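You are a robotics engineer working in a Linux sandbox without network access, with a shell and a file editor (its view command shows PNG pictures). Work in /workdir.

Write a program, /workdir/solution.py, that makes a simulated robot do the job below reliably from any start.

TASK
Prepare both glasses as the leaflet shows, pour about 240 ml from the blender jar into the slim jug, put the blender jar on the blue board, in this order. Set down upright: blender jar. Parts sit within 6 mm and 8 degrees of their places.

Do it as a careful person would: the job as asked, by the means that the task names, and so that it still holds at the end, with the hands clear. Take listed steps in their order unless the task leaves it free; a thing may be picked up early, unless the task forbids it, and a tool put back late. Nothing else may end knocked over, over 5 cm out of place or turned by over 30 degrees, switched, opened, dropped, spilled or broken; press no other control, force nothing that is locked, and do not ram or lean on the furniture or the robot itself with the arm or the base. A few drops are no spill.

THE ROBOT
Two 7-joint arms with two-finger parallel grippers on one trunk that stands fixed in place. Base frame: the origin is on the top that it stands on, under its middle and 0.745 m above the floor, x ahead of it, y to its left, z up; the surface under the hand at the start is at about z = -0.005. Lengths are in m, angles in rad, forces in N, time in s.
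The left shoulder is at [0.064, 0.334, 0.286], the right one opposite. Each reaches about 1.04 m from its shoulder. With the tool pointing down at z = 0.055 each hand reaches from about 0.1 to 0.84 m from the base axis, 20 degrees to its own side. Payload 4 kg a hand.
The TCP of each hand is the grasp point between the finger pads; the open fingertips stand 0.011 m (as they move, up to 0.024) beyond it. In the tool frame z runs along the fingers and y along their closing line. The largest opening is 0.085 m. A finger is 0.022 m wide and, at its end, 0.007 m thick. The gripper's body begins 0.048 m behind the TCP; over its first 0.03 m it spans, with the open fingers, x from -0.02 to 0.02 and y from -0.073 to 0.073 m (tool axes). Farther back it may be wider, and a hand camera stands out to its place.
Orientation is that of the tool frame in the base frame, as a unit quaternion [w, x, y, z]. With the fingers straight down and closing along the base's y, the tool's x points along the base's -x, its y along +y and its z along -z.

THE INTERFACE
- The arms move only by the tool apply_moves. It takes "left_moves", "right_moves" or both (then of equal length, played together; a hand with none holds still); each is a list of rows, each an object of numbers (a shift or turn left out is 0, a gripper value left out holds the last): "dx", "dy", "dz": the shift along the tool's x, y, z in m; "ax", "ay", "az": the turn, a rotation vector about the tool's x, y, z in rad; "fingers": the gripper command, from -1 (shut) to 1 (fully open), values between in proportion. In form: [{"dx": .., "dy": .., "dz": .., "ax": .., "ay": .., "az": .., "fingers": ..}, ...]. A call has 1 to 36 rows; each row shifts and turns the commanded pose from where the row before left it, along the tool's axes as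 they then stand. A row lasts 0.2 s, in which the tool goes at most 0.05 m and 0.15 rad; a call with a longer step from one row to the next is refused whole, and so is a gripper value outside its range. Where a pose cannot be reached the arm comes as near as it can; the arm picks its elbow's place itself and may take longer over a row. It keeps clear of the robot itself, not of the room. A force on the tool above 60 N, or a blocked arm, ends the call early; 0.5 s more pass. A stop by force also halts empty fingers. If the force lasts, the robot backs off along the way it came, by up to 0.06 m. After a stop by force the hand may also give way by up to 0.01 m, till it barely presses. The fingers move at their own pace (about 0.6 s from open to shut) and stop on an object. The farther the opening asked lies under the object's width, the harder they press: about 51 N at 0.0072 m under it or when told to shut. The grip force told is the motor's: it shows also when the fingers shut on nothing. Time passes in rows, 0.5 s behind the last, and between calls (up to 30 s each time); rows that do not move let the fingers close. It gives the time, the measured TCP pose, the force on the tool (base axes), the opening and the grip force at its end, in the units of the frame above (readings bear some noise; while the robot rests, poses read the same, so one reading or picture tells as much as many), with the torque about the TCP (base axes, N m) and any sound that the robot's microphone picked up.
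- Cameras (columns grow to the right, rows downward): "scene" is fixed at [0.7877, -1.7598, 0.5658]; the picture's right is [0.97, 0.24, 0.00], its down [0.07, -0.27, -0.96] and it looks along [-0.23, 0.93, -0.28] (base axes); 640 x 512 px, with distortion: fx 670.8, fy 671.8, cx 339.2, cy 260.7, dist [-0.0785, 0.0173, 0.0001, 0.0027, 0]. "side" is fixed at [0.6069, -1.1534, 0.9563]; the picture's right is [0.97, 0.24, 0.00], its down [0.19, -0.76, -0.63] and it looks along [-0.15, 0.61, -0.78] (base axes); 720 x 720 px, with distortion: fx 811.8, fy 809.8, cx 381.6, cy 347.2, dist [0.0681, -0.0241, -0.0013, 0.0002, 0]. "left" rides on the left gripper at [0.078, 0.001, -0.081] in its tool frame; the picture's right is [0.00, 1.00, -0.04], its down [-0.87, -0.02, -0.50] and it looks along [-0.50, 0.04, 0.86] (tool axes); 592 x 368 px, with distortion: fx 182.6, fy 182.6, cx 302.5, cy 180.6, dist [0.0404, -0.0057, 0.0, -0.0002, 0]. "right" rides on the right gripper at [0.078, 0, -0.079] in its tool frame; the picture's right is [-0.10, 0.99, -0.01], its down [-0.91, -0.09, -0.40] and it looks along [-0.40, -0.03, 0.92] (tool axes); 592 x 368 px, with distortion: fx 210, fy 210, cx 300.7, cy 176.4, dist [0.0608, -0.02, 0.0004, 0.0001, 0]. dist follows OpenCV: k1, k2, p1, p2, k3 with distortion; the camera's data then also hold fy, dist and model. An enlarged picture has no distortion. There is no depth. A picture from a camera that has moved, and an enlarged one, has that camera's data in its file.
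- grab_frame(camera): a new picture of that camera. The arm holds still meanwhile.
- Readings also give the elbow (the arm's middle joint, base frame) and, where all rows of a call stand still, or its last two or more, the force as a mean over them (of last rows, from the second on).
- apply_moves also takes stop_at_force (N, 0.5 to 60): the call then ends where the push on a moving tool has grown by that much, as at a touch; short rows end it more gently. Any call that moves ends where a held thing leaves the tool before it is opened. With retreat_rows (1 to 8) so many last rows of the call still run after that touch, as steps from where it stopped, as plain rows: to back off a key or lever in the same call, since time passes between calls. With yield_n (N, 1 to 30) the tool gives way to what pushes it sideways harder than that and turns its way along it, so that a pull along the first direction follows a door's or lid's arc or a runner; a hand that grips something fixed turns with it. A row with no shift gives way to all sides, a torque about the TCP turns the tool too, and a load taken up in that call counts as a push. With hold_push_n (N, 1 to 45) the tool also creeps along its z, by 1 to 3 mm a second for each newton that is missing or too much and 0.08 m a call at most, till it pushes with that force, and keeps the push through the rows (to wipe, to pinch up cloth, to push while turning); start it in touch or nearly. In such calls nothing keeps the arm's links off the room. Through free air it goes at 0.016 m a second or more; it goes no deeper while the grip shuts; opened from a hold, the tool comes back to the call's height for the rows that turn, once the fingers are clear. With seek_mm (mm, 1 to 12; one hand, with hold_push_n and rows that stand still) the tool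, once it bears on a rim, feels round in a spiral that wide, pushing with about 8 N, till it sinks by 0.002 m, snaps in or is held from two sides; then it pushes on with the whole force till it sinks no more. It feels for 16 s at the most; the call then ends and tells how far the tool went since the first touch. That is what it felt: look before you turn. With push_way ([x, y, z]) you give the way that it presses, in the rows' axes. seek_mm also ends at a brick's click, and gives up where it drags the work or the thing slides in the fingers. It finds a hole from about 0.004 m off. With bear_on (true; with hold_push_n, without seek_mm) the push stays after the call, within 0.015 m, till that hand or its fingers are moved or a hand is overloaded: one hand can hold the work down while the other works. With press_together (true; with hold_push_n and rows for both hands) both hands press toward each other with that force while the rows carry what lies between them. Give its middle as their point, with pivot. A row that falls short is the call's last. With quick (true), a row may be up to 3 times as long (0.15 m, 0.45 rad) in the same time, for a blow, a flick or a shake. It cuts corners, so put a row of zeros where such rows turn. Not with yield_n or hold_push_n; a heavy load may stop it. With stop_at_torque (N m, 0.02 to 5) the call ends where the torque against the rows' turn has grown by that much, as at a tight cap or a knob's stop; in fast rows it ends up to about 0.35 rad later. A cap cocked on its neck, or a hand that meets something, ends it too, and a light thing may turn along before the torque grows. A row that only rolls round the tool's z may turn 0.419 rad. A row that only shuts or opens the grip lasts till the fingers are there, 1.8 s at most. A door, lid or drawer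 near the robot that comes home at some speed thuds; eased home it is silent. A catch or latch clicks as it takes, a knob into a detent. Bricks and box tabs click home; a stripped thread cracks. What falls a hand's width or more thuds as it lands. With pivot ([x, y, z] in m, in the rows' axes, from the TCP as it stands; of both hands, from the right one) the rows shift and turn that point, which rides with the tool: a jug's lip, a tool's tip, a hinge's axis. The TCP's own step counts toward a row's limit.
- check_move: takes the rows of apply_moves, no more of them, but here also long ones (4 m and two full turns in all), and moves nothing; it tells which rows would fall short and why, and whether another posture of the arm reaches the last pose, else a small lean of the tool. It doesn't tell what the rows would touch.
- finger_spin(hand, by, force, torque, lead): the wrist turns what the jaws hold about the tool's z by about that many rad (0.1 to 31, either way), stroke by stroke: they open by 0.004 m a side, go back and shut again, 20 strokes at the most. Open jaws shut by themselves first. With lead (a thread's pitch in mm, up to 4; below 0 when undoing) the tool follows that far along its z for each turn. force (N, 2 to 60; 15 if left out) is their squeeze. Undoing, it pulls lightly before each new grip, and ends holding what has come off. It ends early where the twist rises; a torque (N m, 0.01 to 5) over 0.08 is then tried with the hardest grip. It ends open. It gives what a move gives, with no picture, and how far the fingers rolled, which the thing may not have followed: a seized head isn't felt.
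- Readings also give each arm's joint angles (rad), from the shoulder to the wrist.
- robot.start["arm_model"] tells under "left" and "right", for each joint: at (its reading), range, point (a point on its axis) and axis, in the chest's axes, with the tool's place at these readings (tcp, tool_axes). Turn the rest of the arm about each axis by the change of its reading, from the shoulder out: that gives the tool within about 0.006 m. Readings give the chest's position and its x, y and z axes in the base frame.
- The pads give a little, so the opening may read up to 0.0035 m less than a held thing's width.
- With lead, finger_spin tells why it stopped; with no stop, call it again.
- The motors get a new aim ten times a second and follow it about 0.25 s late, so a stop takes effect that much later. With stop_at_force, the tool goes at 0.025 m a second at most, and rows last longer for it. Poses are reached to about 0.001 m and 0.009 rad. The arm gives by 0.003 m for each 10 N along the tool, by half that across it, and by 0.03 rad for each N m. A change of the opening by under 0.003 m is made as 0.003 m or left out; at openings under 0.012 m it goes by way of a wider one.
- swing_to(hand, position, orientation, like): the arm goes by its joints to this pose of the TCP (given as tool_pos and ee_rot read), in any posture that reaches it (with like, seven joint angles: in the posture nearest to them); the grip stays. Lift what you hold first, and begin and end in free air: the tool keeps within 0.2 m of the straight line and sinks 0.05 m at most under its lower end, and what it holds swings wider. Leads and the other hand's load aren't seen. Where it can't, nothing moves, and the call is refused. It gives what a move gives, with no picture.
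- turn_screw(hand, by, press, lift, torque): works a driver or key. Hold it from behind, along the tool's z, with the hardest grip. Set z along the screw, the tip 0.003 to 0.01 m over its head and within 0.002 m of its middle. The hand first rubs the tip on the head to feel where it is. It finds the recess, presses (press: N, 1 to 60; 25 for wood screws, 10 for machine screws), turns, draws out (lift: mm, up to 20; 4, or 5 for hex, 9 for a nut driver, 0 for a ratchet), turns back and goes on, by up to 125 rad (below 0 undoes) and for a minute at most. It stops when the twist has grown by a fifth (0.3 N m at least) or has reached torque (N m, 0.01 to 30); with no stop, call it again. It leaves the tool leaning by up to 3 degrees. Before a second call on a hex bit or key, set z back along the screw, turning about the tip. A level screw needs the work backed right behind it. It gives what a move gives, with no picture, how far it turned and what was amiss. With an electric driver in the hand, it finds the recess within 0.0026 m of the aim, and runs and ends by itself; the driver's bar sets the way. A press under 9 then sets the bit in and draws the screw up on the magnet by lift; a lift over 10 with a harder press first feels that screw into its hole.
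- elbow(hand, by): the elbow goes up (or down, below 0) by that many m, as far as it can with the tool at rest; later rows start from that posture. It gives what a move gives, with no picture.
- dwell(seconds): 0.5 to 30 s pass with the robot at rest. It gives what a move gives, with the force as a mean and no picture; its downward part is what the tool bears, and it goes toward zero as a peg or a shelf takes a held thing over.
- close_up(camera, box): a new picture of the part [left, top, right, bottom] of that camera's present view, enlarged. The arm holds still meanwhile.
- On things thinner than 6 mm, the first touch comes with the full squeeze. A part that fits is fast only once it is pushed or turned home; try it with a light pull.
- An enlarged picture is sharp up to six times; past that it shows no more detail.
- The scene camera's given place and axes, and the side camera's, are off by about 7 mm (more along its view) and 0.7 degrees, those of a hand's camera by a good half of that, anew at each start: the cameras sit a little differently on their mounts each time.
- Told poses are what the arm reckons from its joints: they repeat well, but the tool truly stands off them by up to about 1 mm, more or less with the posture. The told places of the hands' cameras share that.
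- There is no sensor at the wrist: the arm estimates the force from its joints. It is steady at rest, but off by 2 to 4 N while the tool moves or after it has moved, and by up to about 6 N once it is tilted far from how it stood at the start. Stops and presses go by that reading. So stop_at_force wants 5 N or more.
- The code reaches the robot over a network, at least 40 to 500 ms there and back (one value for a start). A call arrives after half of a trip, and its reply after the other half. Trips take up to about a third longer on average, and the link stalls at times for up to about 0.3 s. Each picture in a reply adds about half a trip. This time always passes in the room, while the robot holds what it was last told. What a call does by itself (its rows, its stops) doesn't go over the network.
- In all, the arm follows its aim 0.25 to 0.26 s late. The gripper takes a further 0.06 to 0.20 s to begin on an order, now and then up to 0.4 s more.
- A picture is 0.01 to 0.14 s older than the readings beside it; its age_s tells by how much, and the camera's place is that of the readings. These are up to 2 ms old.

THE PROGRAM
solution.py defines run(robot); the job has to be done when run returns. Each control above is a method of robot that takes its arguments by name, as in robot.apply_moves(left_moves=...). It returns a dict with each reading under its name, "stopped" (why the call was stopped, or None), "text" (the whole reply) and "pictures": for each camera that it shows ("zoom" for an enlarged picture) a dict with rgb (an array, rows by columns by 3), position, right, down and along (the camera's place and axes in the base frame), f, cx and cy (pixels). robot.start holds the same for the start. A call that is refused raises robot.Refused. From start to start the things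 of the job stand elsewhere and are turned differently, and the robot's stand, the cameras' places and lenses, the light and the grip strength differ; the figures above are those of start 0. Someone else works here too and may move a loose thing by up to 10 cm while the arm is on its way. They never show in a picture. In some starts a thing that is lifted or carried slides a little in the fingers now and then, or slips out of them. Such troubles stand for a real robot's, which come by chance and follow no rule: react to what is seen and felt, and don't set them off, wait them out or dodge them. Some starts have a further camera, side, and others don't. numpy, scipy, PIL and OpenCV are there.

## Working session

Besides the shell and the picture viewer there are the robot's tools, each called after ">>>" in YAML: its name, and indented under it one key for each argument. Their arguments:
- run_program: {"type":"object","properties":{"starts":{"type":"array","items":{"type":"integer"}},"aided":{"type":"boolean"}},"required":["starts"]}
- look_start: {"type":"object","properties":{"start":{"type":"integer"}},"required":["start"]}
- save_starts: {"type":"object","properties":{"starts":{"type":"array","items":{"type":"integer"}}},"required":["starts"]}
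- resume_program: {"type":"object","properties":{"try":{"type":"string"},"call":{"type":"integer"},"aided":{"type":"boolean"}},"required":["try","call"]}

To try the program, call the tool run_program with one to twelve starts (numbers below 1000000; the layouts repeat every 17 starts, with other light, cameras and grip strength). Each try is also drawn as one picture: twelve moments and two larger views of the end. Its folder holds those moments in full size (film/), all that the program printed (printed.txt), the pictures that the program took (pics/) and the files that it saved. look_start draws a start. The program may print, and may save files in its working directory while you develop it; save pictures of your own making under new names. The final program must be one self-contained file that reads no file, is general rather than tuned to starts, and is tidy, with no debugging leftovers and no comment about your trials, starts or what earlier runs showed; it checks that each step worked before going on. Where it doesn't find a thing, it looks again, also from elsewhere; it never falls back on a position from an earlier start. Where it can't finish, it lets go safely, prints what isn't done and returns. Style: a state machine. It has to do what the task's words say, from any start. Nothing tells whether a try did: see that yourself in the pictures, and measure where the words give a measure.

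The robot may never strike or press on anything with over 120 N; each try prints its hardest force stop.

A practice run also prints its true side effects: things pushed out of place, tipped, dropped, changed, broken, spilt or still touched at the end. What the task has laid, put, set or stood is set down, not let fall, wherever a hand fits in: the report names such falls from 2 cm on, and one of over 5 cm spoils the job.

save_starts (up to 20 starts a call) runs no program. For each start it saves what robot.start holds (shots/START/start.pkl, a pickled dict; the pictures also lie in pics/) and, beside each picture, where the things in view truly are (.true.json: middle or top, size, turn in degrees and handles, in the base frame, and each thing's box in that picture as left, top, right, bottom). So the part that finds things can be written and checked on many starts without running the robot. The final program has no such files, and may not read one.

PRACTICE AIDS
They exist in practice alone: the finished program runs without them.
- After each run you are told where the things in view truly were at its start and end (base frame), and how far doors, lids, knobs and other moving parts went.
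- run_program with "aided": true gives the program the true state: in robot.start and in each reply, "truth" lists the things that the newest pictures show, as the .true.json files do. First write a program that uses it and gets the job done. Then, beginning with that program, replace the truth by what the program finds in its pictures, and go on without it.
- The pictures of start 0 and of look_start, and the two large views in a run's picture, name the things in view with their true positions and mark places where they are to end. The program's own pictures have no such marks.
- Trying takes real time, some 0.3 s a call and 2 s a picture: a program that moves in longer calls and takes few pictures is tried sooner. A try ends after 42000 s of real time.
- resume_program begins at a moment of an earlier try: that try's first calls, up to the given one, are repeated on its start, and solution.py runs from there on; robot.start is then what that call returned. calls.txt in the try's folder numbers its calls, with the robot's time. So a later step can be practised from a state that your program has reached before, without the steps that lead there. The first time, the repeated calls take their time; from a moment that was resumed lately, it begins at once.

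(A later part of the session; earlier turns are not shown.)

```bash
cd /workdir && cat src/i_job.py src/j_run.py
```

```text
# ---------------------------------------------------------------- the job

Load = namedtuple("Load", "kind hold source")
MOST_TROUBLES, MOST_POURS = 10, 4
# The misfit that is let pass at the first look at a placed part, at the second and so on.
LEEWAYS = (0.55, 0.65, 0.7, 0.75, 0.8, 0.9, np.inf)


def misfit(kind, pose, goal):
    """How much of the allowed 6 mm and 8 degrees the part uses up."""
    askew = abs(wrap(bearing((goal.R.T @ pose.R)[:, 0]), kind.period)) if kind.period else 0.0
    return max(apart(pose.p, goal.p) / 0.006, askew / rad(8))


class Job:
    """The state machine. A state is a method that returns the next state; a Trouble leads to `recover`."""

    def __init__(self, robot):
        self.robot = robot
        self.arm = Arm(robot)
        self.eye = Eye(robot, self.arm)
        self.bench = self.goal = self.load = self.pour_plan = self.jar_level = None
        # Lime wheels and ice come a second time, as a check: the lightest touch shifts them.
        self.steps = [(kind, side) for kind in (SAUCER, GLASS, ICE, LIME, LIME, ICE) for side in (0, 1)]
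        self.tries = Counter()
        self.misplaced = set()
        self.height_known = self.parked = False
        self.first_ml = self.poured_ml = self.jug_ml = 0.0

    def run(self):
        state, remedies = self.make_room, [self.report, self.give_up] + [self.recover] * MOST_TROUBLES
        while state:
            try:
                state = state()
            except Exception as trouble:
                print(f"{state.__name__}: {trouble}")
                state = remedies.pop()

    # ------------------------------------------------------------ states: getting ready

    def make_room(self):
        """Take the left hand out of the right arm's way."""
        self.arm.draw_in_left()
        return self.survey

    def survey(self):
        """Find the board and all that is on it."""
        views = [View(self.robot.grab_frame(camera="scene")["pictures"]["scene"]), self.eye.picture()]
        self.bench = Bench(self.arm, self.eye, blue_board(views))
        self.arm.swing(self.overhead())
        self.bench.survey()
        return self.touch

    def touch(self):
        """Check the height that the pictures give by feeling for the stand."""
        stand = self.bench.locate(STAND)
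        seat = self.bench.place_of(SAUCER, 1).p
        tool = Pose(seat + fingertip(0) * UP, yawed(self.arm.home_heading(seat)) @ FINGERS_DOWN)
        self.bench.go(backed(tool, 0.015), 0.0)
        self.arm.feel(backed(tool, -0.008), 5, 0.0015)
        error = self.arm.pose.p[2] - tool.p[2]
        self.arm.move(backed(tool, 0.02))
        if abs(error) > 0.005 or misfit(STAND, self.bench.locate(STAND), stand) > 1:
            raise Trouble("the stand is not felt where it is seen")
        self.bench.raise_board(0.7 * error)
        self.height_known = True
        return self.inspect

    # ------------------------------------------------------------ states: the glasses

    def inspect(self):
        """Look at the place of the part whose turn it is, and choose what to do about it."""
        if not self.steps:
            return self.gauge
        bench, step = self.bench, self.steps[0]
        kind, side = step
        if step not in bench.placed:
            self.look_at_seat(kind, side)
            return self.fetch
        for aside in (0.0, 0.03 * bench.place_of(*step).R[:, 0]):
            view = self.look_at_seat(kind, side, aside)
            pose, score = fit(kind, view, self.goal, 0.018)
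            if score > kind.sure:
                break
        else:
            bench.placed.remove(step)
            raise Trouble(f"the {kind.name} has not stayed in its place")
        leeway = LEEWAYS[min(self.tries[step], len(LEEWAYS) - 1)]
        self.tries[step] += 1
        if misfit(kind, pose, bench.place_of(*step)) > leeway + 0.15:
            bench.locate(STAND)
        off_bearer, off_stand = misfit(kind, pose, self.goal), misfit(kind, pose, bench.place_of(*step))
        if off_bearer > leeway or off_stand > leeway + 0.15:
            if kind is ICE or kind is LIME and off_bearer < misfit(GLASS, self.goal, bench.place_of(*step)):
                return self.rock
            bench.placed.remove(step)
            return self.take_part(pose)
        self.misplaced = self.misplaced | {step} if max(off_bearer, off_stand) > 1 else self.misplaced - {step}
        del self.steps[0]
        return self.inspect

    def fetch(self):
        """Find the next part and pick it up."""
        kind, _ = self.steps[0]
        if kind is LIME and self.bench.confirm(FALLEN):
            return self.shift_fallen
        self.bench.locate(kind)
        return self.take_part(self.bench.loose[kind].pop(0))

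    def place(self):
        """Carry the part to its place and leave it there."""
        self.carry(self.goal)
        if self.load.kind is LIME:
            self.slot_in(self.goal)
        else:
            self.lower(self.goal)
        self.bench.placed.add(self.steps[0])
        self.release()
        return self.inspect

    def shift_fallen(self):
        """Take a fallen lime wheel by its edges, and lay it so that it juts over the board's edge."""
        lime, space = self.bench.loose[FALLEN].pop(0), self.bench.space()
        hold, place = space.turning(FALLEN, lime, space.edge_places(), SCOOPING_HOLD, lifted=True)
        self.grasp(FALLEN, hold, lime)
        self.carry(place)
        self.set_down(place)
        return self.scoop

    def scoop(self):
        """Raise the jutting end on one finger, pinch it, and stand the lime wheel on its cut for the usual grip."""
        arm, lime = self.arm, self.bench.locate(FALLEN)
        self.bench.loose[FALLEN] = []
        tool, inward = chain(lime, SCOOPING_HOLD), -lime.R[:, 1]
        self.bench.go(shifted(tool, 0.01 * UP - 0.012 * inward), GRIPS[LIME].open)
        if arm.feel(shifted(tool, -0.012 * inward), 8, 0.002) > 0.003:
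            raise Trouble("the finger does not get under the fallen lime wheel")
        arm.feel(tool, 5, 0.002)
        arm.move(shifted(arm.aim, 0.007 * UP), shifted(arm.aim, 0.02 * UP + 0.012 * inward), step=0.004)
        stood = Pose(lime.p + 0.02 * inward + 0.0185 * UP, levelled(chain(tool, inverse(SCOOPED_HOLD))).R)
        self.load = Load(LIME, SCOOPED_HOLD, stood)
        arm.jaws(GRIPS[LIME].ask)
        self.check_grip()
        arm.move(shifted(arm.aim, 0.01 * UP), chain(shifted(stood, 0.01 * UP), SCOOPED_HOLD), step=0.005)
        self.set_down(stood)
        return self.fetch

    def rock(self):
        """Lift the glass a little, tip it in short nudges till the ice has slid to the middle, and centre it anew."""
        bench, arm, (_, side) = self.bench, self.arm, self.steps[0]
        self.look_at_seat(ICE, side)
        glass, space = shifted(self.goal, -ICE.rest * UP), bench.space()
        glass = easiest(Plan(space.grasp(GLASS, spun(glass, angle), ROCKING_HOLD), spun(glass, angle))
                        for angle in look_alike_turns(GLASS)).choice
        self.grasp(GLASS, ROCKING_HOLD, glass)
        glass, tip, nudge = shifted(glass, 0.008 * UP), rad(2.4), None
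        arm.move(chain(glass, ROCKING_HOLD), step=0.003, rest=2)
        middle = Pose(glass.p + ICE.rest * UP, self.goal.R)
        for _ in range(20):
            ice, score = fit(ICE, self.eye.picture_of(ICE, middle, 0.018), middle, 0.016)
            askew, wanted = bearing((middle.R.T @ ice.R)[:, 0]), middle.p - ice.p
            if score < ICE.sure or misfit(ICE, ice, middle) < 0.4:
                break
            if abs(askew) > rad(3.2):
                glass, nudge = spun(glass, -np.clip(askew, -0.2, 0.2)), None
                arm.move(chain(glass, ROCKING_HOLD), swing=0.03, rest=2)
                continue
            if nudge is not None:
                slid = (nudge - wanted) @ unit(nudge)
                tip = min(tip + rad(np.interp(slid, [0.0004, 0.0015, 0.003, 0.006], [0.4, 0.05, 0.0, -0.3])), rad(6))
            nudge, tilt = wanted, turn(np.cross(UP, unit(wanted)) * tip)
            tipped = Pose(middle.p + tilt @ (glass.p - middle.p), tilt @ glass.R)
            arm.move(chain(tipped, ROCKING_HOLD), chain(glass, ROCKING_HOLD), rest=1)
        glass = Pose(bench.place_of(GLASS, side).p, glass.R)
        arm.move(chain(shifted(glass, 0.008 * UP), ROCKING_HOLD), step=0.001)
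        self.lower(glass)
        self.release()
        if (LIME, side) in bench.placed:
            self.steps[:1] = (LIME, side), (ICE, side)
        return self.inspect

    # ------------------------------------------------------------ states: the juice

    def gauge(self):
        """Measure what has left the jar and what the jug holds, and see whether the jar stands on the board."""
        bench = self.bench
        self.jar_level = bench.juice(JAR)
        self.parked = inside(bench.board, bench.loose[JAR][0].p, JAR_RADIUS)
        if self.jar_level is None:
            raise Trouble("the juice in the blender jar is not made out")
        if not self.tries["pour"]:
            self.first_ml = millilitres(BORES[JAR], self.jar_level)
        self.poured_ml = self.first_ml - millilitres(BORES[JAR], self.jar_level)
        if self.poured_ml > CLOSE_ENOUGH_ML:
            level = bench.juice(JUG)
            self.jug_ml = millilitres(BORES[JUG], level) if level else self.poured_ml
            self.poured_ml = max(self.poured_ml, self.jug_ml)
        return self.take_jar if self.more_to_pour() or not self.parked else self.withdraw

    def take_jar(self):
        """Take the jar by its handle. If the hold for pouring can't be reached, turn the jar first."""
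        bench = self.bench
        jug, jar = bench.locate(JUG), bench.locate(JAR)
        bench.loose[JAR], self.parked = [], False
        space = bench.space()
        if space.grasp(JAR, jar, POURING_HOLD) < 0.3 * (1 + self.tries[JAR]):
            self.pour_plan = space.pour(jug)
            self.grasp(JAR, POURING_HOLD, jar)
            return self.lift_jar
        hold, self.goal = space.turning(JAR, jar, space.free_places(jar.p), POURING_HOLD, lifted=False)
        self.grasp(JAR, hold, jar)
        return self.turn_jar

    def turn_jar(self):
        """Slide the full jar round on the board; a plain pinch would not keep it level in the air."""
        _, hold, jar = self.load
        self.tries[JAR] += 1
        self.arm.move(*self.bench.space().route(JAR, hold, jar, self.goal, lifted=False).choice, step=0.008, swing=0.09)
        self.bench.loose[JAR] = [self.goal]
        self.release()
        return self.take_jar

    def lift_jar(self):
        """Lift the jar a little, and see that the fingers hold it well."""
        self.arm.move(shifted(self.arm.aim, GRIPS[JAR].lead * UP), step=0.008, rest=3)
        self.check_jar()
        return self.aim_jar if self.more_to_pour() else self.park

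    def aim_jar(self):
        """Carry the jar to the jug, and see how it now sits in the fingers and whether the jug is still there."""
        self.carry(shifted(pouring(self.pour_plan, 0.0), -GRIPS[JAR].lead * UP))
        view = self.check_jar()
        if not jug_shows(view, self.pour_plan.jug, self.held()):
            raise Trouble("the slim jug is not where it was")
        return self.pour

    def pour(self):
        """Tilt the jar over the jug as far as the lacking juice asks, and right it again."""
        def tools(tilts):
            return [chain(pouring(self.pour_plan, tilt), self.load.hold) for tilt in tilts]

        tilts = pour_tilts(millilitres(BORES[JAR], self.jar_level), WANTED_ML - self.poured_ml)
        self.arm.move(*tools([*np.arange(0, tilts[0] - rad(1), rad(2)), tilts[0]]), step=0.01, swing=0.07)
        self.tries["pour"] += 1
        self.arm.follow(tools(tilts[1:]), rest=4)
        self.arm.move(*tools(np.arange(0, np.arccos(self.held().R[2, 2]), rad(4))[::-1]), step=0.025)
        return self.park

    def park(self):
        """Stand the jar on the board."""
        space, jar = self.bench.space(), self.held()
        place = space.best_place(JAR, jar, self.load.hold, space.free_places(jar.p)).choice
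        self.carry(place)
        self.set_down(place)
        return self.gauge

    # ------------------------------------------------------------ states: ending

    def recover(self):
        """Put back what is held, and go on from a fresh look."""
        if self.load:
            if self.holding() and abs(self.held().p[2] - self.load.source.p[2]) > 0.003:
                self.carry(self.load.source)
                self.lower(self.load.source, leeway=0.05)
            self.release()
        if self.bench:
            self.arm.move(self.bench.cruising(self.arm.aim))
            self.arm.swing(self.overhead())
        if not self.height_known:
            return self.survey
        self.bench.survey()
        return self.inspect

    def give_up(self):
        """Lower what is still held till it is borne, and let go of it."""
        if self.load:
            self.arm.feel(shifted(self.arm.aim, (self.bench.board.p[2] - self.held().p[2]) * UP), 8)
            self.release()
        return self.withdraw

    def withdraw(self):
        """Take the hand clear of the things."""
        if self.bench:
            self.bench.go(self.overhead(), WIDEST)
        return self.report

    def report(self):
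        """Tell what is not done."""
        parts = dict.fromkeys([*self.misplaced, *self.steps])
        undone = [f"the {('left', 'right')[side]} {kind.name} is not in its place" for kind, side in parts]
        if abs(self.jug_ml - WANTED_ML) > CLOSE_ENOUGH_ML:
            undone.append(f"the jug is seen to hold {self.jug_ml:.0f} ml instead of {WANTED_ML}")
        if self.poured_ml - self.jug_ml > CLOSE_ENOUGH_ML:
            undone.append("more juice has left the jar than has reached the jug")
        if not self.parked:
            undone.append("the blender jar is not seen to stand on the board")
        print("Not done: " + "; ".join(undone) if undone else f"Done; the jug holds about {self.jug_ml:.0f} ml.")

    # ------------------------------------------------------------ handling

    def overhead(self):
        place, swivel, tilt = VIEWPOINTS[0]
        return self.eye.stance(self.bench.board.p + place, swivel, tilt)

    def more_to_pour(self):
        return min(WANTED_ML, self.first_ml) - self.poured_ml > CLOSE_ENOUGH_ML and self.tries["pour"] < MOST_POURS

    def look_at_seat(self, kind, side, aside=0.0):
        """Look at what bears this part and take the part's goal from it. Returns the picture."""
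        bench, bearer = self.bench, {SAUCER: STAND, GLASS: SAUCER}.get(kind, GLASS)
        expected = bench.stand if bearer is STAND else bench.place_of(bearer, side)
        view, pose = bench.look_at(bearer, expected, aside)
        if pose is None:
            if bearer is not STAND:
                self.steps.insert(0, (bearer, side))
            raise Trouble(f"the {bearer.name} is not where it was")
        self.goal = shifted(bench.place_of(kind, side), 0.0 if bearer is STAND else pose.p - expected.p)
        return view

    def take_part(self, source):
        kind, _ = self.steps[0]
        goal = chain(self.goal, ICE_RELEASE) if kind is ICE else self.goal
        hold, source, self.goal = self.bench.space().transfer(kind, source, goal).choice
        self.grasp(kind, hold, source)
        return self.place

    def held(self):
        """The pose of the load."""
        return chain(self.arm.aim, inverse(self.load.hold))

    def holding(self):
        grip = GRIPS[self.load.kind]
        return abs(self.arm.width - grip.width) < (grip.width - grip.ask) / 2 + 0.0005

    def check_grip(self):
        if not self.holding():
            raise Trouble(f"the {self.load.kind.name} has slipped out")

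    def check_jar(self):
        """Measure how the jar sits in the fingers; a long slide needs a surer match. Returns the picture."""
        view = self.eye.picture(mask_fingers=False)
        guess = levelled(chain(self.arm.pose, inverse(self.load.hold)))
        jar, score = jar_in_hand(view, guess, self.jar_level)
        slid = np.linalg.norm(jar.p - guess.p + JAR_HEIGHT * (jar.R[:, 2] - UP))
        if score < 0.15 + 7 * slid or slid > 0.014:
            raise Trouble("the blender jar does not sit in the fingers as it should")
        self.load = self.load._replace(hold=chain(inverse(jar), self.arm.pose))
        return view

    def grasp(self, kind, hold, pose):
        """Go to the thing, make sure that it has not been moved meanwhile, and close the fingers on it."""
        arm, grip, tool = self.arm, GRIPS[kind], chain(pose, hold)
        ready = backed(tool, grip.lead + 0.01)
        self.bench.go(ready, grip.open)
        seen, score = fit(kind, self.eye.picture_of(kind, pose), pose, 0.004)
        if score < kind.sure or misfit(kind, seen, pose) > 1:
            _, seen = self.bench.look_at(kind, pose)
            if seen is None or misfit(kind, seen, pose) > 0.6:
                raise Trouble(f"the {kind.name} is not where it was")
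            self.bench.go(ready, grip.open)
        short = arm.feel(tool, 8)
        if short > 0.0005:
            arm.move(backed(arm.aim, 0.002))
        self.load = Load(kind, hold, pose)
        if short < 0.005:
            arm.jaws(grip.ask)
        if not self.holding():
            self.release()
            raise Trouble(f"the {kind.name} is not in the fingers")

    def carry(self, goal):
        """Bring the load, level, to just above the goal."""
        kind, hold, source = self.load
        start, step, swing = levelled(self.held()), 0.03, 0.14
        if kind is JAR:
            lifted = np.clip(start.p[2] - source.p[2], 0, GRIPS[JAR].lead)
            start, step, swing = shifted(start, -lifted * UP), 0.01, 0.07
        route = self.bench.space().route(kind, hold, start, goal).choice
        self.arm.move(route[0], step=0.008, swing=swing)
        self.arm.move(*route[1:], chain(shifted(goal, GRIPS[kind].lead * UP), hold), step=step, swing=swing, rest=1)
        self.check_grip()

    def lower(self, goal, leeway=0.028):
        """Lower the load till it is borne; the jar so firmly that it stands flat."""
        force = 16 if self.load.kind is JAR else 6
        if self.arm.feel(shifted(chain(goal, self.load.hold), -0.003 * UP), force, 0.002) > leeway:
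            raise Trouble(f"something is in the way of the {self.load.kind.name}")

    def set_down(self, place):
        self.lower(place)
        self.bench.loose[self.load.kind].insert(0, place)
        self.release()

    def slot_in(self, goal):
        """Feel along the lime wheel for its cut, and push that down over the rim."""
        for aside in (0.0, 0.0025, -0.0025, 0.005, -0.005, 0.0075, -0.0075):
            tool = chain(shifted(goal, aside * goal.R[:, 0] - 0.001 * UP), self.load.hold)
            self.arm.move(Pose(at_height(tool.p, self.arm.aim.p[2]), tool.R))
            if self.arm.feel(tool, 5, 0.0015) < 0.016:
                return
            self.arm.move(shifted(self.arm.aim, 0.006 * UP))
        raise Trouble("the lime wheel does not go over the rim")

    def release(self):
        """Open the fingers and draw them out; from the ice narrowed again, to pass the glass's rim."""
        kind, self.load = self.load.kind, None
        grip = GRIPS[kind]
        self.arm.jaws(grip.release)
        if kind is ICE and self.steps[0] in self.bench.placed:
            self.arm.jaws(grip.ask)
        self.arm.move(backed(self.arm.aim, grip.lead + 0.01), step=0.012)


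def run(robot):
    Job(robot).run()
```

```bash
cd /workdir && cat src/a_geom.py src/b_arm.py src/c_view.py
```

```text
"""Prepare two glasses as the leaflet shows, pour 240 ml into the slim jug, park the blender jar.

The right arm does the job and finds everything with its own camera. The work is a state
machine (class Job): each state does one step, checks it and names the state that follows.
Lengths are in m and angles in rad; heights of things are taken from the board's top.
"""
from collections import Counter, namedtuple
from contextlib import suppress
from copy import copy
from itertools import combinations, product

import cv2
import numpy as np
from scipy.ndimage import map_coordinates
from scipy.optimize import least_squares
from scipy.spatial.transform import Rotation

rad = np.radians
UP = np.array([0.0, 0.0, 1.0])
FINGERS_DOWN = np.diag([-1.0, 1.0, -1.0])
Pose = namedtuple("Pose", "p R")
Match = namedtuple("Match", "pose score")
STILL = Pose(np.zeros(3), np.eye(3))


class Trouble(Exception):
    """A step did not go as it should."""


# ---------------------------------------------------------------- geometry

def wrap(angle, period=2 * np.pi):
    return (angle + period / 2) % period - period / 2


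def unit(v):
    return v / np.linalg.norm(v, axis=-1, keepdims=True)


def toward(angle):
    """The level unit vector(s) with this bearing."""
    return np.stack([np.cos(angle), np.sin(angle), np.zeros_like(angle, float)], axis=-1)


def bearing(v):
    return np.arctan2(v[..., 1], v[..., 0])


def apart(a, b):
    """The distance seen from above."""
    return np.linalg.norm((a - b)[..., :2], axis=-1)


def at_height(p, z):
    return np.array([p[0], p[1], z])


def turn(vector):
    return Rotation.from_rotvec(vector).as_matrix()


def turn_vector(R):
    return Rotation.from_matrix(R).as_rotvec()


def yawed(angle):
    c, s = np.cos(angle), np.sin(angle)
    return np.array([[c, -s, 0], [s, c, 0], [0, 0, 1]])


def pitched(angle):
    return turn([0, angle, 0])


def shifted(pose, by):
    return Pose(pose.p + by, pose.R)


def backed(pose, by):
    """The pose drawn back along the fingers."""
    return shifted(pose, -by * pose.R[:, 2])


def chain(a, b):
    return Pose(a.p + a.R @ b.p, a.R @ b.R)


def inverse(a):
    return Pose(-a.R.T @ a.p, a.R.T)


def spun(pose, angle):
    """The pose turned about the vertical through it."""
    return Pose(pose.p, yawed(angle) @ pose.R)


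def levelled(pose):
    return Pose(pose.p, yawed(bearing(pose.R[:, 0])))


def placed_at(pose, rows):
    """Rows that begin with x, y, z in the pose's frame, brought into the outer frame."""
    rows = np.asarray(rows, float)
    return np.column_stack([pose.p + rows[:, :3] @ pose.R.T, rows[:, 3:]])


def lean_and_heading(R):
    """Split a tool orientation into a lean (a level rotation vector) and a turn about the vertical."""
    axis = np.cross(-UP, R[:, 2])
    lean = axis * np.arctan2(np.linalg.norm(axis), -R[2, 2]) / max(np.linalg.norm(axis), 1e-9)
    return lean, bearing(-(turn(-lean) @ R)[:, 0])


# ---------------------------------------------------------------- the arm

WIDEST = 0.085


def fingertip(width):
    """How far the fingertips stand beyond the TCP at this opening."""
    return np.sqrt(0.0575 ** 2 - (width / 2 - 0.0057) ** 2) - 0.033


def hand_balls(width):
    """Balls (x, y, z, radius) in the tool frame that cover the fingers, gripper, camera and wrist."""
    end, half = fingertip(width), width / 2
    balls = [(0, 0, -0.1, 0.04), (0, 0, -0.13, 0.042), (0.085, 0, -0.092, 0.022), (0.055, 0, -0.11, 0.015),
             (-0.045, 0, -0.105, 0.025), (0.055, 0.025, -0.155, 0.028), (0.055, -0.025, -0.155, 0.028)]
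    balls += [(0, 0, -z, 0.05) for z in (0.17, 0.22, 0.27, 0.31)]
    for side in (-1, 1):
        balls += [(x, side * (half + 0.0065), end - z, 0.0065) for x in (-0.005, 0.005) for z in (0.005, 0.017, 0.03)]
        balls += [(0, side * (half + 0.016), end - 0.052, 0.018), (0, side * (half / 2 + 0.038), -0.052, 0.018),
                  (0, side * 0.056, -0.078, 0.019)]
    return np.array(balls)


def tool_pose(reply, hand):
    w, x, y, z = reply[f"{hand}_ee_rot"]
    return Pose(np.array(reply[f"{hand}_tool_pos"]), Rotation.from_quat([x, y, z, w]).as_matrix())


def rows_along(poses):
    steps = [chain(inverse(before), after) for before, after in zip(poses, poses[1:])]
    return [dict(zip(("dx", "dy", "dz", "ax", "ay", "az"), map(float, [*p, *turn_vector(R)]))) for p, R in steps]


class Arm:
    """The right arm: absolute poses on top of the robot's relative rows."""

    def __init__(self, robot):
        self.robot = robot
        model = robot.start["arm_model"]["right"]
        joints = np.array(model["point"])
        self.shoulder = np.array([*joints[0, :2], joints[1, 2]]) + robot.start["chest position"]
        self.upper = np.linalg.norm(joints[3] - joints[1])
        self.fore = np.linalg.norm(joints[5] - joints[3])
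        self.hand = np.linalg.norm(model["tcp"] - joints[5])
        self.read(robot.start)
        self.aim = self.pose

    def read(self, reply):
        self.pose, self.left_hand = tool_pose(reply, "right"), tool_pose(reply, "left")
        self.width = reply["right_gripper_width"]
        self.squeeze = reply["right_grip_force"]
        self.force = np.array(reply["right_ft_force"])
        self.elbow = np.array(reply["right_elbow"])

    def wrist(self, pose):
        return pose.p - self.hand * pose.R[:, 2] - self.shoulder

    def ease(self, poses):
        """How far (in rad, roughly) the joints stay from their ends with the elbow up; below 0: out of reach."""
        def angle(a, b):
            return np.arccos(np.clip(np.sum(a * b, 1), -1, 1))

        wrist, R = np.array([self.wrist(pose) for pose in poses]), np.array([pose.R for pose in poses])
        span = np.linalg.norm(wrist, axis=1, keepdims=True)
        bend = (span ** 2 - self.upper ** 2 - self.fore ** 2) / (2 * self.upper * self.fore)
        if np.abs(bend).max() >= 1:
            return 0.7 - np.abs(bend).max()
        elbow = np.arccos(bend)
        hinge = unit(np.cross(UP, wrist))
        dip = np.arctan2(self.upper * np.sin(elbow), self.fore + self.upper * bend)
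        forearm = (np.cos(dip) * wrist + np.sin(dip) * np.cross(hinge, wrist)) / span
        knuckle = unit(np.cross(forearm, R[:, :, 2]))
        nod, twist, roll = angle(forearm, R[:, :, 2]), angle(hinge, knuckle), angle(knuckle, -R[:, :, 1])
        return min(map(np.min, (elbow - 0.3, 2.45 - elbow, nod - 0.25, 1.96 - nod, 1.6 - twist, 2.85 - roll,
                                5 * (np.hypot(wrist[:, 0], wrist[:, 1]) - 0.17))))

    def home_heading(self, p):
        """The heading at this place that has the last joint in the middle of its range."""
        return bearing(p - self.shoulder) + np.pi

    def way(self, start, goal, step=0.04, swing=0.14):
        """Poses from start to goal, turning the way round that the last joint allows."""
        ends = []
        for pose in (start, goal):
            lean, heading = lean_and_heading(pose.R)
            home = bearing(self.wrist(pose)) + np.pi
            ends.append((lean, home + wrap(heading - home)))
        (lean0, heading0), (lean1, heading1) = ends
        if abs(wrap(heading1 - heading0)) < 0.3 and apart(start.p, goal.p) < 0.08:
            heading1 = heading0 + wrap(heading1 - heading0)
        angle = abs(heading1 - heading0) + np.linalg.norm(lean1 - lean0)
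        count = int(np.ceil(max(np.linalg.norm(goal.p - start.p) / step, angle / swing, 1)))
        return [Pose(start.p + t * (goal.p - start.p),
                     turn(lean0 + t * (lean1 - lean0)) @ yawed(heading0 + t * (heading1 - heading0)) @ FINGERS_DOWN)
                for t in np.arange(1, count + 1) / count]

    def follow(self, poses, width=None, rest=0, **options):
        """One row for each pose. Returns why the robot stopped early, or None."""
        poses = list(poses) + [poses[-1]] * rest
        for first in range(0, len(poses), 36):
            part = [self.aim] + poses[first:first + 36]
            rows = rows_along(part)
            if width is not None:
                rows[0]["fingers"] = float(np.clip(2 * width / WIDEST - 1, -1, 1))
            reply = self.robot.apply_moves(right_moves=rows, **options)
            self.read(reply)
            self.aim = part[-1]
            if reply["stopped"]:
                on_line = "row's line" in reply["stopped"]
                self.aim = self.nearest_on(part) if on_line else self.pose
                return reply["stopped"]
            miss = chain(inverse(self.aim), self.pose)
            if np.linalg.norm(miss.p) > 0.012 or np.linalg.norm(turn_vector(miss.R)) > 0.08:
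                self.aim = self.pose
                with suppress(self.robot.Refused):
                    self.swing(self.pose)
                return "the arm fell short"
        return None

    def settle(self):
        """Stops blur where the commanded pose is. At rest in free air it lies near the measured one."""
        miss = chain(inverse(self.aim), self.pose)
        self.aim = chain(self.aim, Pose(miss.p / 2, turn(turn_vector(miss.R) / 2)))

    def nearest_on(self, poses):
        """The pose on this path that is nearest to the measured one."""
        found = []
        for a, b in zip(poses, poses[1:]):
            line = b.p - a.p
            t = np.clip((self.pose.p - a.p) @ line / max(line @ line, 1e-12), 0, 1)
            found.append(Pose(a.p + t * line, a.R @ turn(t * turn_vector(a.R.T @ b.R))))
        return min(found, key=lambda pose: np.linalg.norm(pose.p - self.pose.p))

    def move(self, *goals, width=None, rest=0, step=0.04, swing=0.14):
        """Go through free air by way of these poses."""
        poses = [self.aim]
        for goal in goals:
            poses += self.way(poses[-1], goal, step, swing)
        stopped = self.follow(poses[1:], width, rest)
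        if stopped:
            raise Trouble(stopped)

    def feel(self, goal, force, step=0.005):
        """Creep toward the goal till something pushes back. Returns how far short of it that was."""
        stopped = self.follow(self.way(self.aim, goal, step), stop_at_force=force)
        if stopped and "as much as was asked" not in stopped:
            raise Trouble(stopped)
        return np.linalg.norm(goal.p - self.aim.p)

    def jaws(self, width):
        self.follow([self.aim], width)
        return self.width

    def draw_in_left(self):
        """Draw the idle left hand in toward its shoulder."""
        start, shoulder = self.left_hand, self.shoulder * (1, -1, 1)
        way = (apart(shoulder, start.p) - 0.3) * toward(bearing(shoulder - start.p))
        reply = self.robot.apply_moves(left_moves=rows_along([shifted(start, t * way) for t in np.linspace(0, 1, 13)]))
        self.read(reply)
        if reply["stopped"]:
            raise Trouble(reply["stopped"])

    def raise_elbow(self):
        """Long turns let the elbow wander sideways; put it back on top."""
        if abs((self.elbow - self.shoulder) @ unit(np.cross(UP, self.wrist(self.pose)))) > 0.08:
            self.swing(self.aim)
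            self.follow([self.aim], rest=2)

    def swing(self, pose):
        """Go by the joints to this pose, with the elbow up."""
        x, y, z, w = map(float, Rotation.from_matrix(pose.R).as_quat())
        reach = float(bearing(self.wrist(pose)))
        roll = float(wrap(lean_and_heading(pose.R)[1] - reach - np.pi))
        reply = self.robot.swing_to(hand="right", position=[float(v) for v in pose.p], orientation=[w, x, y, z],
                                    like=[reach, 0.3, 0.0, 1.5, 0.0, 1.3, roll])
        self.read(reply)
        self.aim = self.pose if reply["stopped"] else pose



# ---------------------------------------------------------------- pictures

class View:
    """One picture with its camera. `hidden` are balls (x, y, z, radius) in the camera's frame that block it."""

    def __init__(self, picture, mount=STILL, hidden=()):
        self.rgb = np.ascontiguousarray(picture["rgb"], np.uint8)
        axes = np.column_stack([picture[axis] for axis in ("right", "down", "along")])
        self.told = Pose(np.array(picture["position"], float), axes)
        self.pose = chain(self.told, mount)
        self.focal = np.array([picture["f"], picture.get("fy", picture["f"])], float)
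        self.centre = np.array([picture["cx"], picture["cy"]], float)
        self.dist = np.array(picture.get("dist", np.zeros(5)), float)
        rows, columns = self.rgb.shape[:2]
        rays = self.rays(np.dstack(np.meshgrid(np.arange(2, columns, 4), np.arange(2, rows, 4))))
        clear = np.ones(rays.shape[:2], np.float32)
        for ball in hidden:
            distance = np.linalg.norm(ball[:3])
            clear[rays @ ball[:3] > np.sqrt(distance ** 2 - ball[3] ** 2)] = 0
        self.clear = cv2.resize(clear, (columns, rows))

    def rays(self, pixels):
        """Unit sight lines in the camera's frame."""
        flat = (np.reshape(pixels, (-1, 1, 2)) - self.centre) / self.focal
        flat = cv2.undistortPoints(flat, np.eye(3), self.dist)[:, 0]
        return unit(np.column_stack([flat, np.ones(len(flat))])).reshape(*np.shape(pixels)[:-1], 3)

    def project(self, points):
        local = (points - self.pose.p) @ self.pose.R
        depth = np.maximum(local[..., 2], np.hypot(local[..., 0], local[..., 1]) / 2)
        x, y = local[..., 0] / depth, local[..., 1] / depth
        k1, k2, p1, p2 = self.dist[:4]
        r2 = x * x + y * y
        gain = 1 + r2 * (k1 + k2 * r2) + 2 * (p1 * y + p2 * x) + 9 * (r2 > 3)
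        return np.stack([x * gain + p2 * r2, y * gain + p1 * r2], axis=-1) * self.focal + self.centre

    def sample(self, points, blur=0.0):
        """The colours at a grid of points, and whether each is in sight."""
        at = self.project(points).astype(np.float32)
        rgb = self.rgb.astype(np.float32)
        if blur > 0.5:
            rgb = cv2.GaussianBlur(rgb, (0, 0), blur)
        return (cv2.remap(rgb, at, None, cv2.INTER_LINEAR, borderMode=cv2.BORDER_REPLICATE),
                cv2.remap(self.clear, at, None, cv2.INTER_LINEAR))

    def greens(self):
        """The same view, white where it shows the green of a lime's peel and black elsewhere."""
        r, g, b = np.moveaxis(cv2.GaussianBlur(self.rgb.astype(np.float32), (0, 0), 0.7), 2, 0)
        green = np.clip(((g - b) / (g + 12) - 0.3) / 0.2, 0, 1) * np.clip((g / (r + 1) - 0.85) / 0.15, 0, 1)
        view = copy(self)
        view.rgb = np.dstack([255 * green] * 3)
        return view


def grid(frame, half, step):
    """Points on the frame's xy plane, to `half` either side of its origin; columns run along x."""
    along = np.arange(-round(half / step), round(half / step) + 1) * step
    return frame.p + along[None, :, None] * frame.R[:, 0] + along[:, None, None] * frame.R[:, 1]


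def camera_mount(views, board):
    """How the hand camera truly sits against its told place: the fit that makes sight lines to the same spots meet."""
    sift = cv2.SIFT_create(contrastThreshold=0.015, enable_precise_upscale=True)
    step = 0.0015
    plane = grid(board, 0.6, step)
    spots = []
    for view in views:
        rgb, clear = view.sample(plane)
        keys, looks = sift.detectAndCompute(rgb.astype(np.uint8), cv2.erode(np.uint8(clear > 0.99), np.ones((9, 9))))
        if len(keys) > 10:
            places = plane[0, 0] + cv2.KeyPoint_convert(keys) * step @ board.R.T[:2]
            spots.append((view, unit((places - view.pose.p) @ view.pose.R), looks))
    pairs = []
    for (a, rays_a, looks_a), (b, rays_b, looks_b) in combinations(spots, 2):
        same = [m for m, rival in cv2.BFMatcher().knnMatch(looks_a, looks_b, k=2) if m.distance < 0.8 * rival.distance]
        pairs.append((a.told, b.told, rays_a[[m.queryIdx for m in same]], rays_b[[m.trainIdx for m in same]]))

    def mount(x):
        return Pose(x[:3] * 0.003, turn(x[3:] * 0.006))

    def misses(x):
        found = []
        for a, b, rays_a, rays_b in pairs:
            a, b = chain(a, mount(x)), chain(b, mount(x))
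            normal_a, normal_b = np.cross(a.p - b.p, rays_a @ a.R.T), np.cross(a.p - b.p, rays_b @ b.R.T)
            found.append(np.sum(normal_a * (rays_b @ b.R.T), 1) / np.sqrt(np.sum(normal_a ** 2 + normal_b ** 2, 1)))
        return np.concatenate(found) / 0.0015

    x = np.zeros(6)
    for limit in (20, 3):
        good = np.abs(misses(x)) < limit
        x = least_squares(lambda x: np.r_[misses(x)[good], x / 2], x, loss="cauchy").x
    if good.sum() < 40:
        raise Trouble("too little is seen to check the hand camera's mount")
    return mount(x)


def edges(views, frame, half, step):
    """The edges that the views agree on, if they lie in the frame's xy plane.

    Each cell holds a vector at twice the angle of the edge's normal, whatever the contrast or its sign.
    """
    points = grid(frame, half, step)
    total, sight = np.zeros((*points.shape[:2], 2), np.float32), np.zeros(points.shape[:2], np.float32)
    for view in views:
        rgb, clear = view.sample(points, 0.5 * step * view.focal[0] / np.linalg.norm(frame.p - view.pose.p))
        shade = cv2.GaussianBlur(np.log(rgb + 20), (0, 0), 0.6)
        gx, gy = cv2.Scharr(shade, -1, 1, 0) / 32, cv2.Scharr(shade, -1, 0, 1) / 32
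        around = cv2.GaussianBlur((gx * gx + gy * gy).mean(2), (0, 0), 2.0)
        clear = cv2.erode(clear, np.ones((5, 5)))
        total += np.dstack([(gx * gx - gy * gy).mean(2), 2 * (gx * gy).mean(2)]) * (clear / (around + 1e-4))[..., None]
        sight += clear
    return total / np.maximum(sight, max(1, len(views) / 3))[..., None]


def stencil(lines, cells, step):
    """Polylines (complex x + iy) drawn the way `edges` would show them."""
    drawn = np.zeros((2 * cells + 1, 2 * cells + 1), complex)
    for line in lines:
        run = np.r_[0, np.cumsum(np.abs(np.diff(line)))]
        points = np.interp(np.arange(0, run[-1], step / 3), run, line) / step
        spots = np.round(points[1:] + cells * (1 + 1j))
        np.add.at(drawn, (spots.imag.astype(int), spots.real.astype(int)), -np.exp(2j * np.angle(np.diff(points))))
    return np.dstack([drawn.real, drawn.imag]).astype(np.float32)


def scan(shape, views, guess, reach, step, turns=(0.0,), count=1):
    """The poses near the guess, shifted and turned in its xy plane, where the shape's outlines fit best.

    A shape maps the eye's place (in the thing's frame) to its outlines: {height: polylines}.
    """
    eye = (np.mean([view.pose.p for view in views], 0) - guess.p) @ guess.R
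    cells = int(max(np.abs(line).max() for lines in shape(eye).values() for line in lines) / step * 1.15) + 2
    span = round(reach / step)
    fields = {z: edges(views, shifted(guess, z * guess.R[:, 2]), (cells + span) * step, step) for z in shape(eye)}
    scores = []
    for angle in turns:
        drawn = {z: stencil([line * np.exp(1j * angle) for line in lines], cells, step)
                 for z, lines in shape(eye @ yawed(angle)).items()}
        score = sum(cv2.matchTemplate(fields[z], drawn[z], cv2.TM_CCORR) for z in drawn)
        length = sum(np.linalg.norm(lines, axis=2).sum() for lines in drawn.values())
        scores.append(cv2.GaussianBlur(score, (0, 0), 0.6) / length)
    scores, places = np.array(scores), grid(guess, span * step, step)
    found = []
    for _ in range(count):
        best, row, column = np.unravel_index(scores.argmax(), scores.shape)
        away, askew = np.linalg.norm(places - places[row, column], axis=2), wrap(np.array(turns) - turns[best])
        crest = np.maximum(scores[:, away < 4 * step] - 0.85 * scores.max(), 1e-12) * (np.abs(askew) < 0.3)[:, None]
        place = np.average(places[away < 4 * step], 0, crest.sum(0))
        angle = turns[best] + np.average(askew, 0, crest.sum(1))
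        found.append(Match(Pose(place, guess.R @ yawed(angle)), scores.max()))
        scores[:, away < 0.03] = 0
    return found
```

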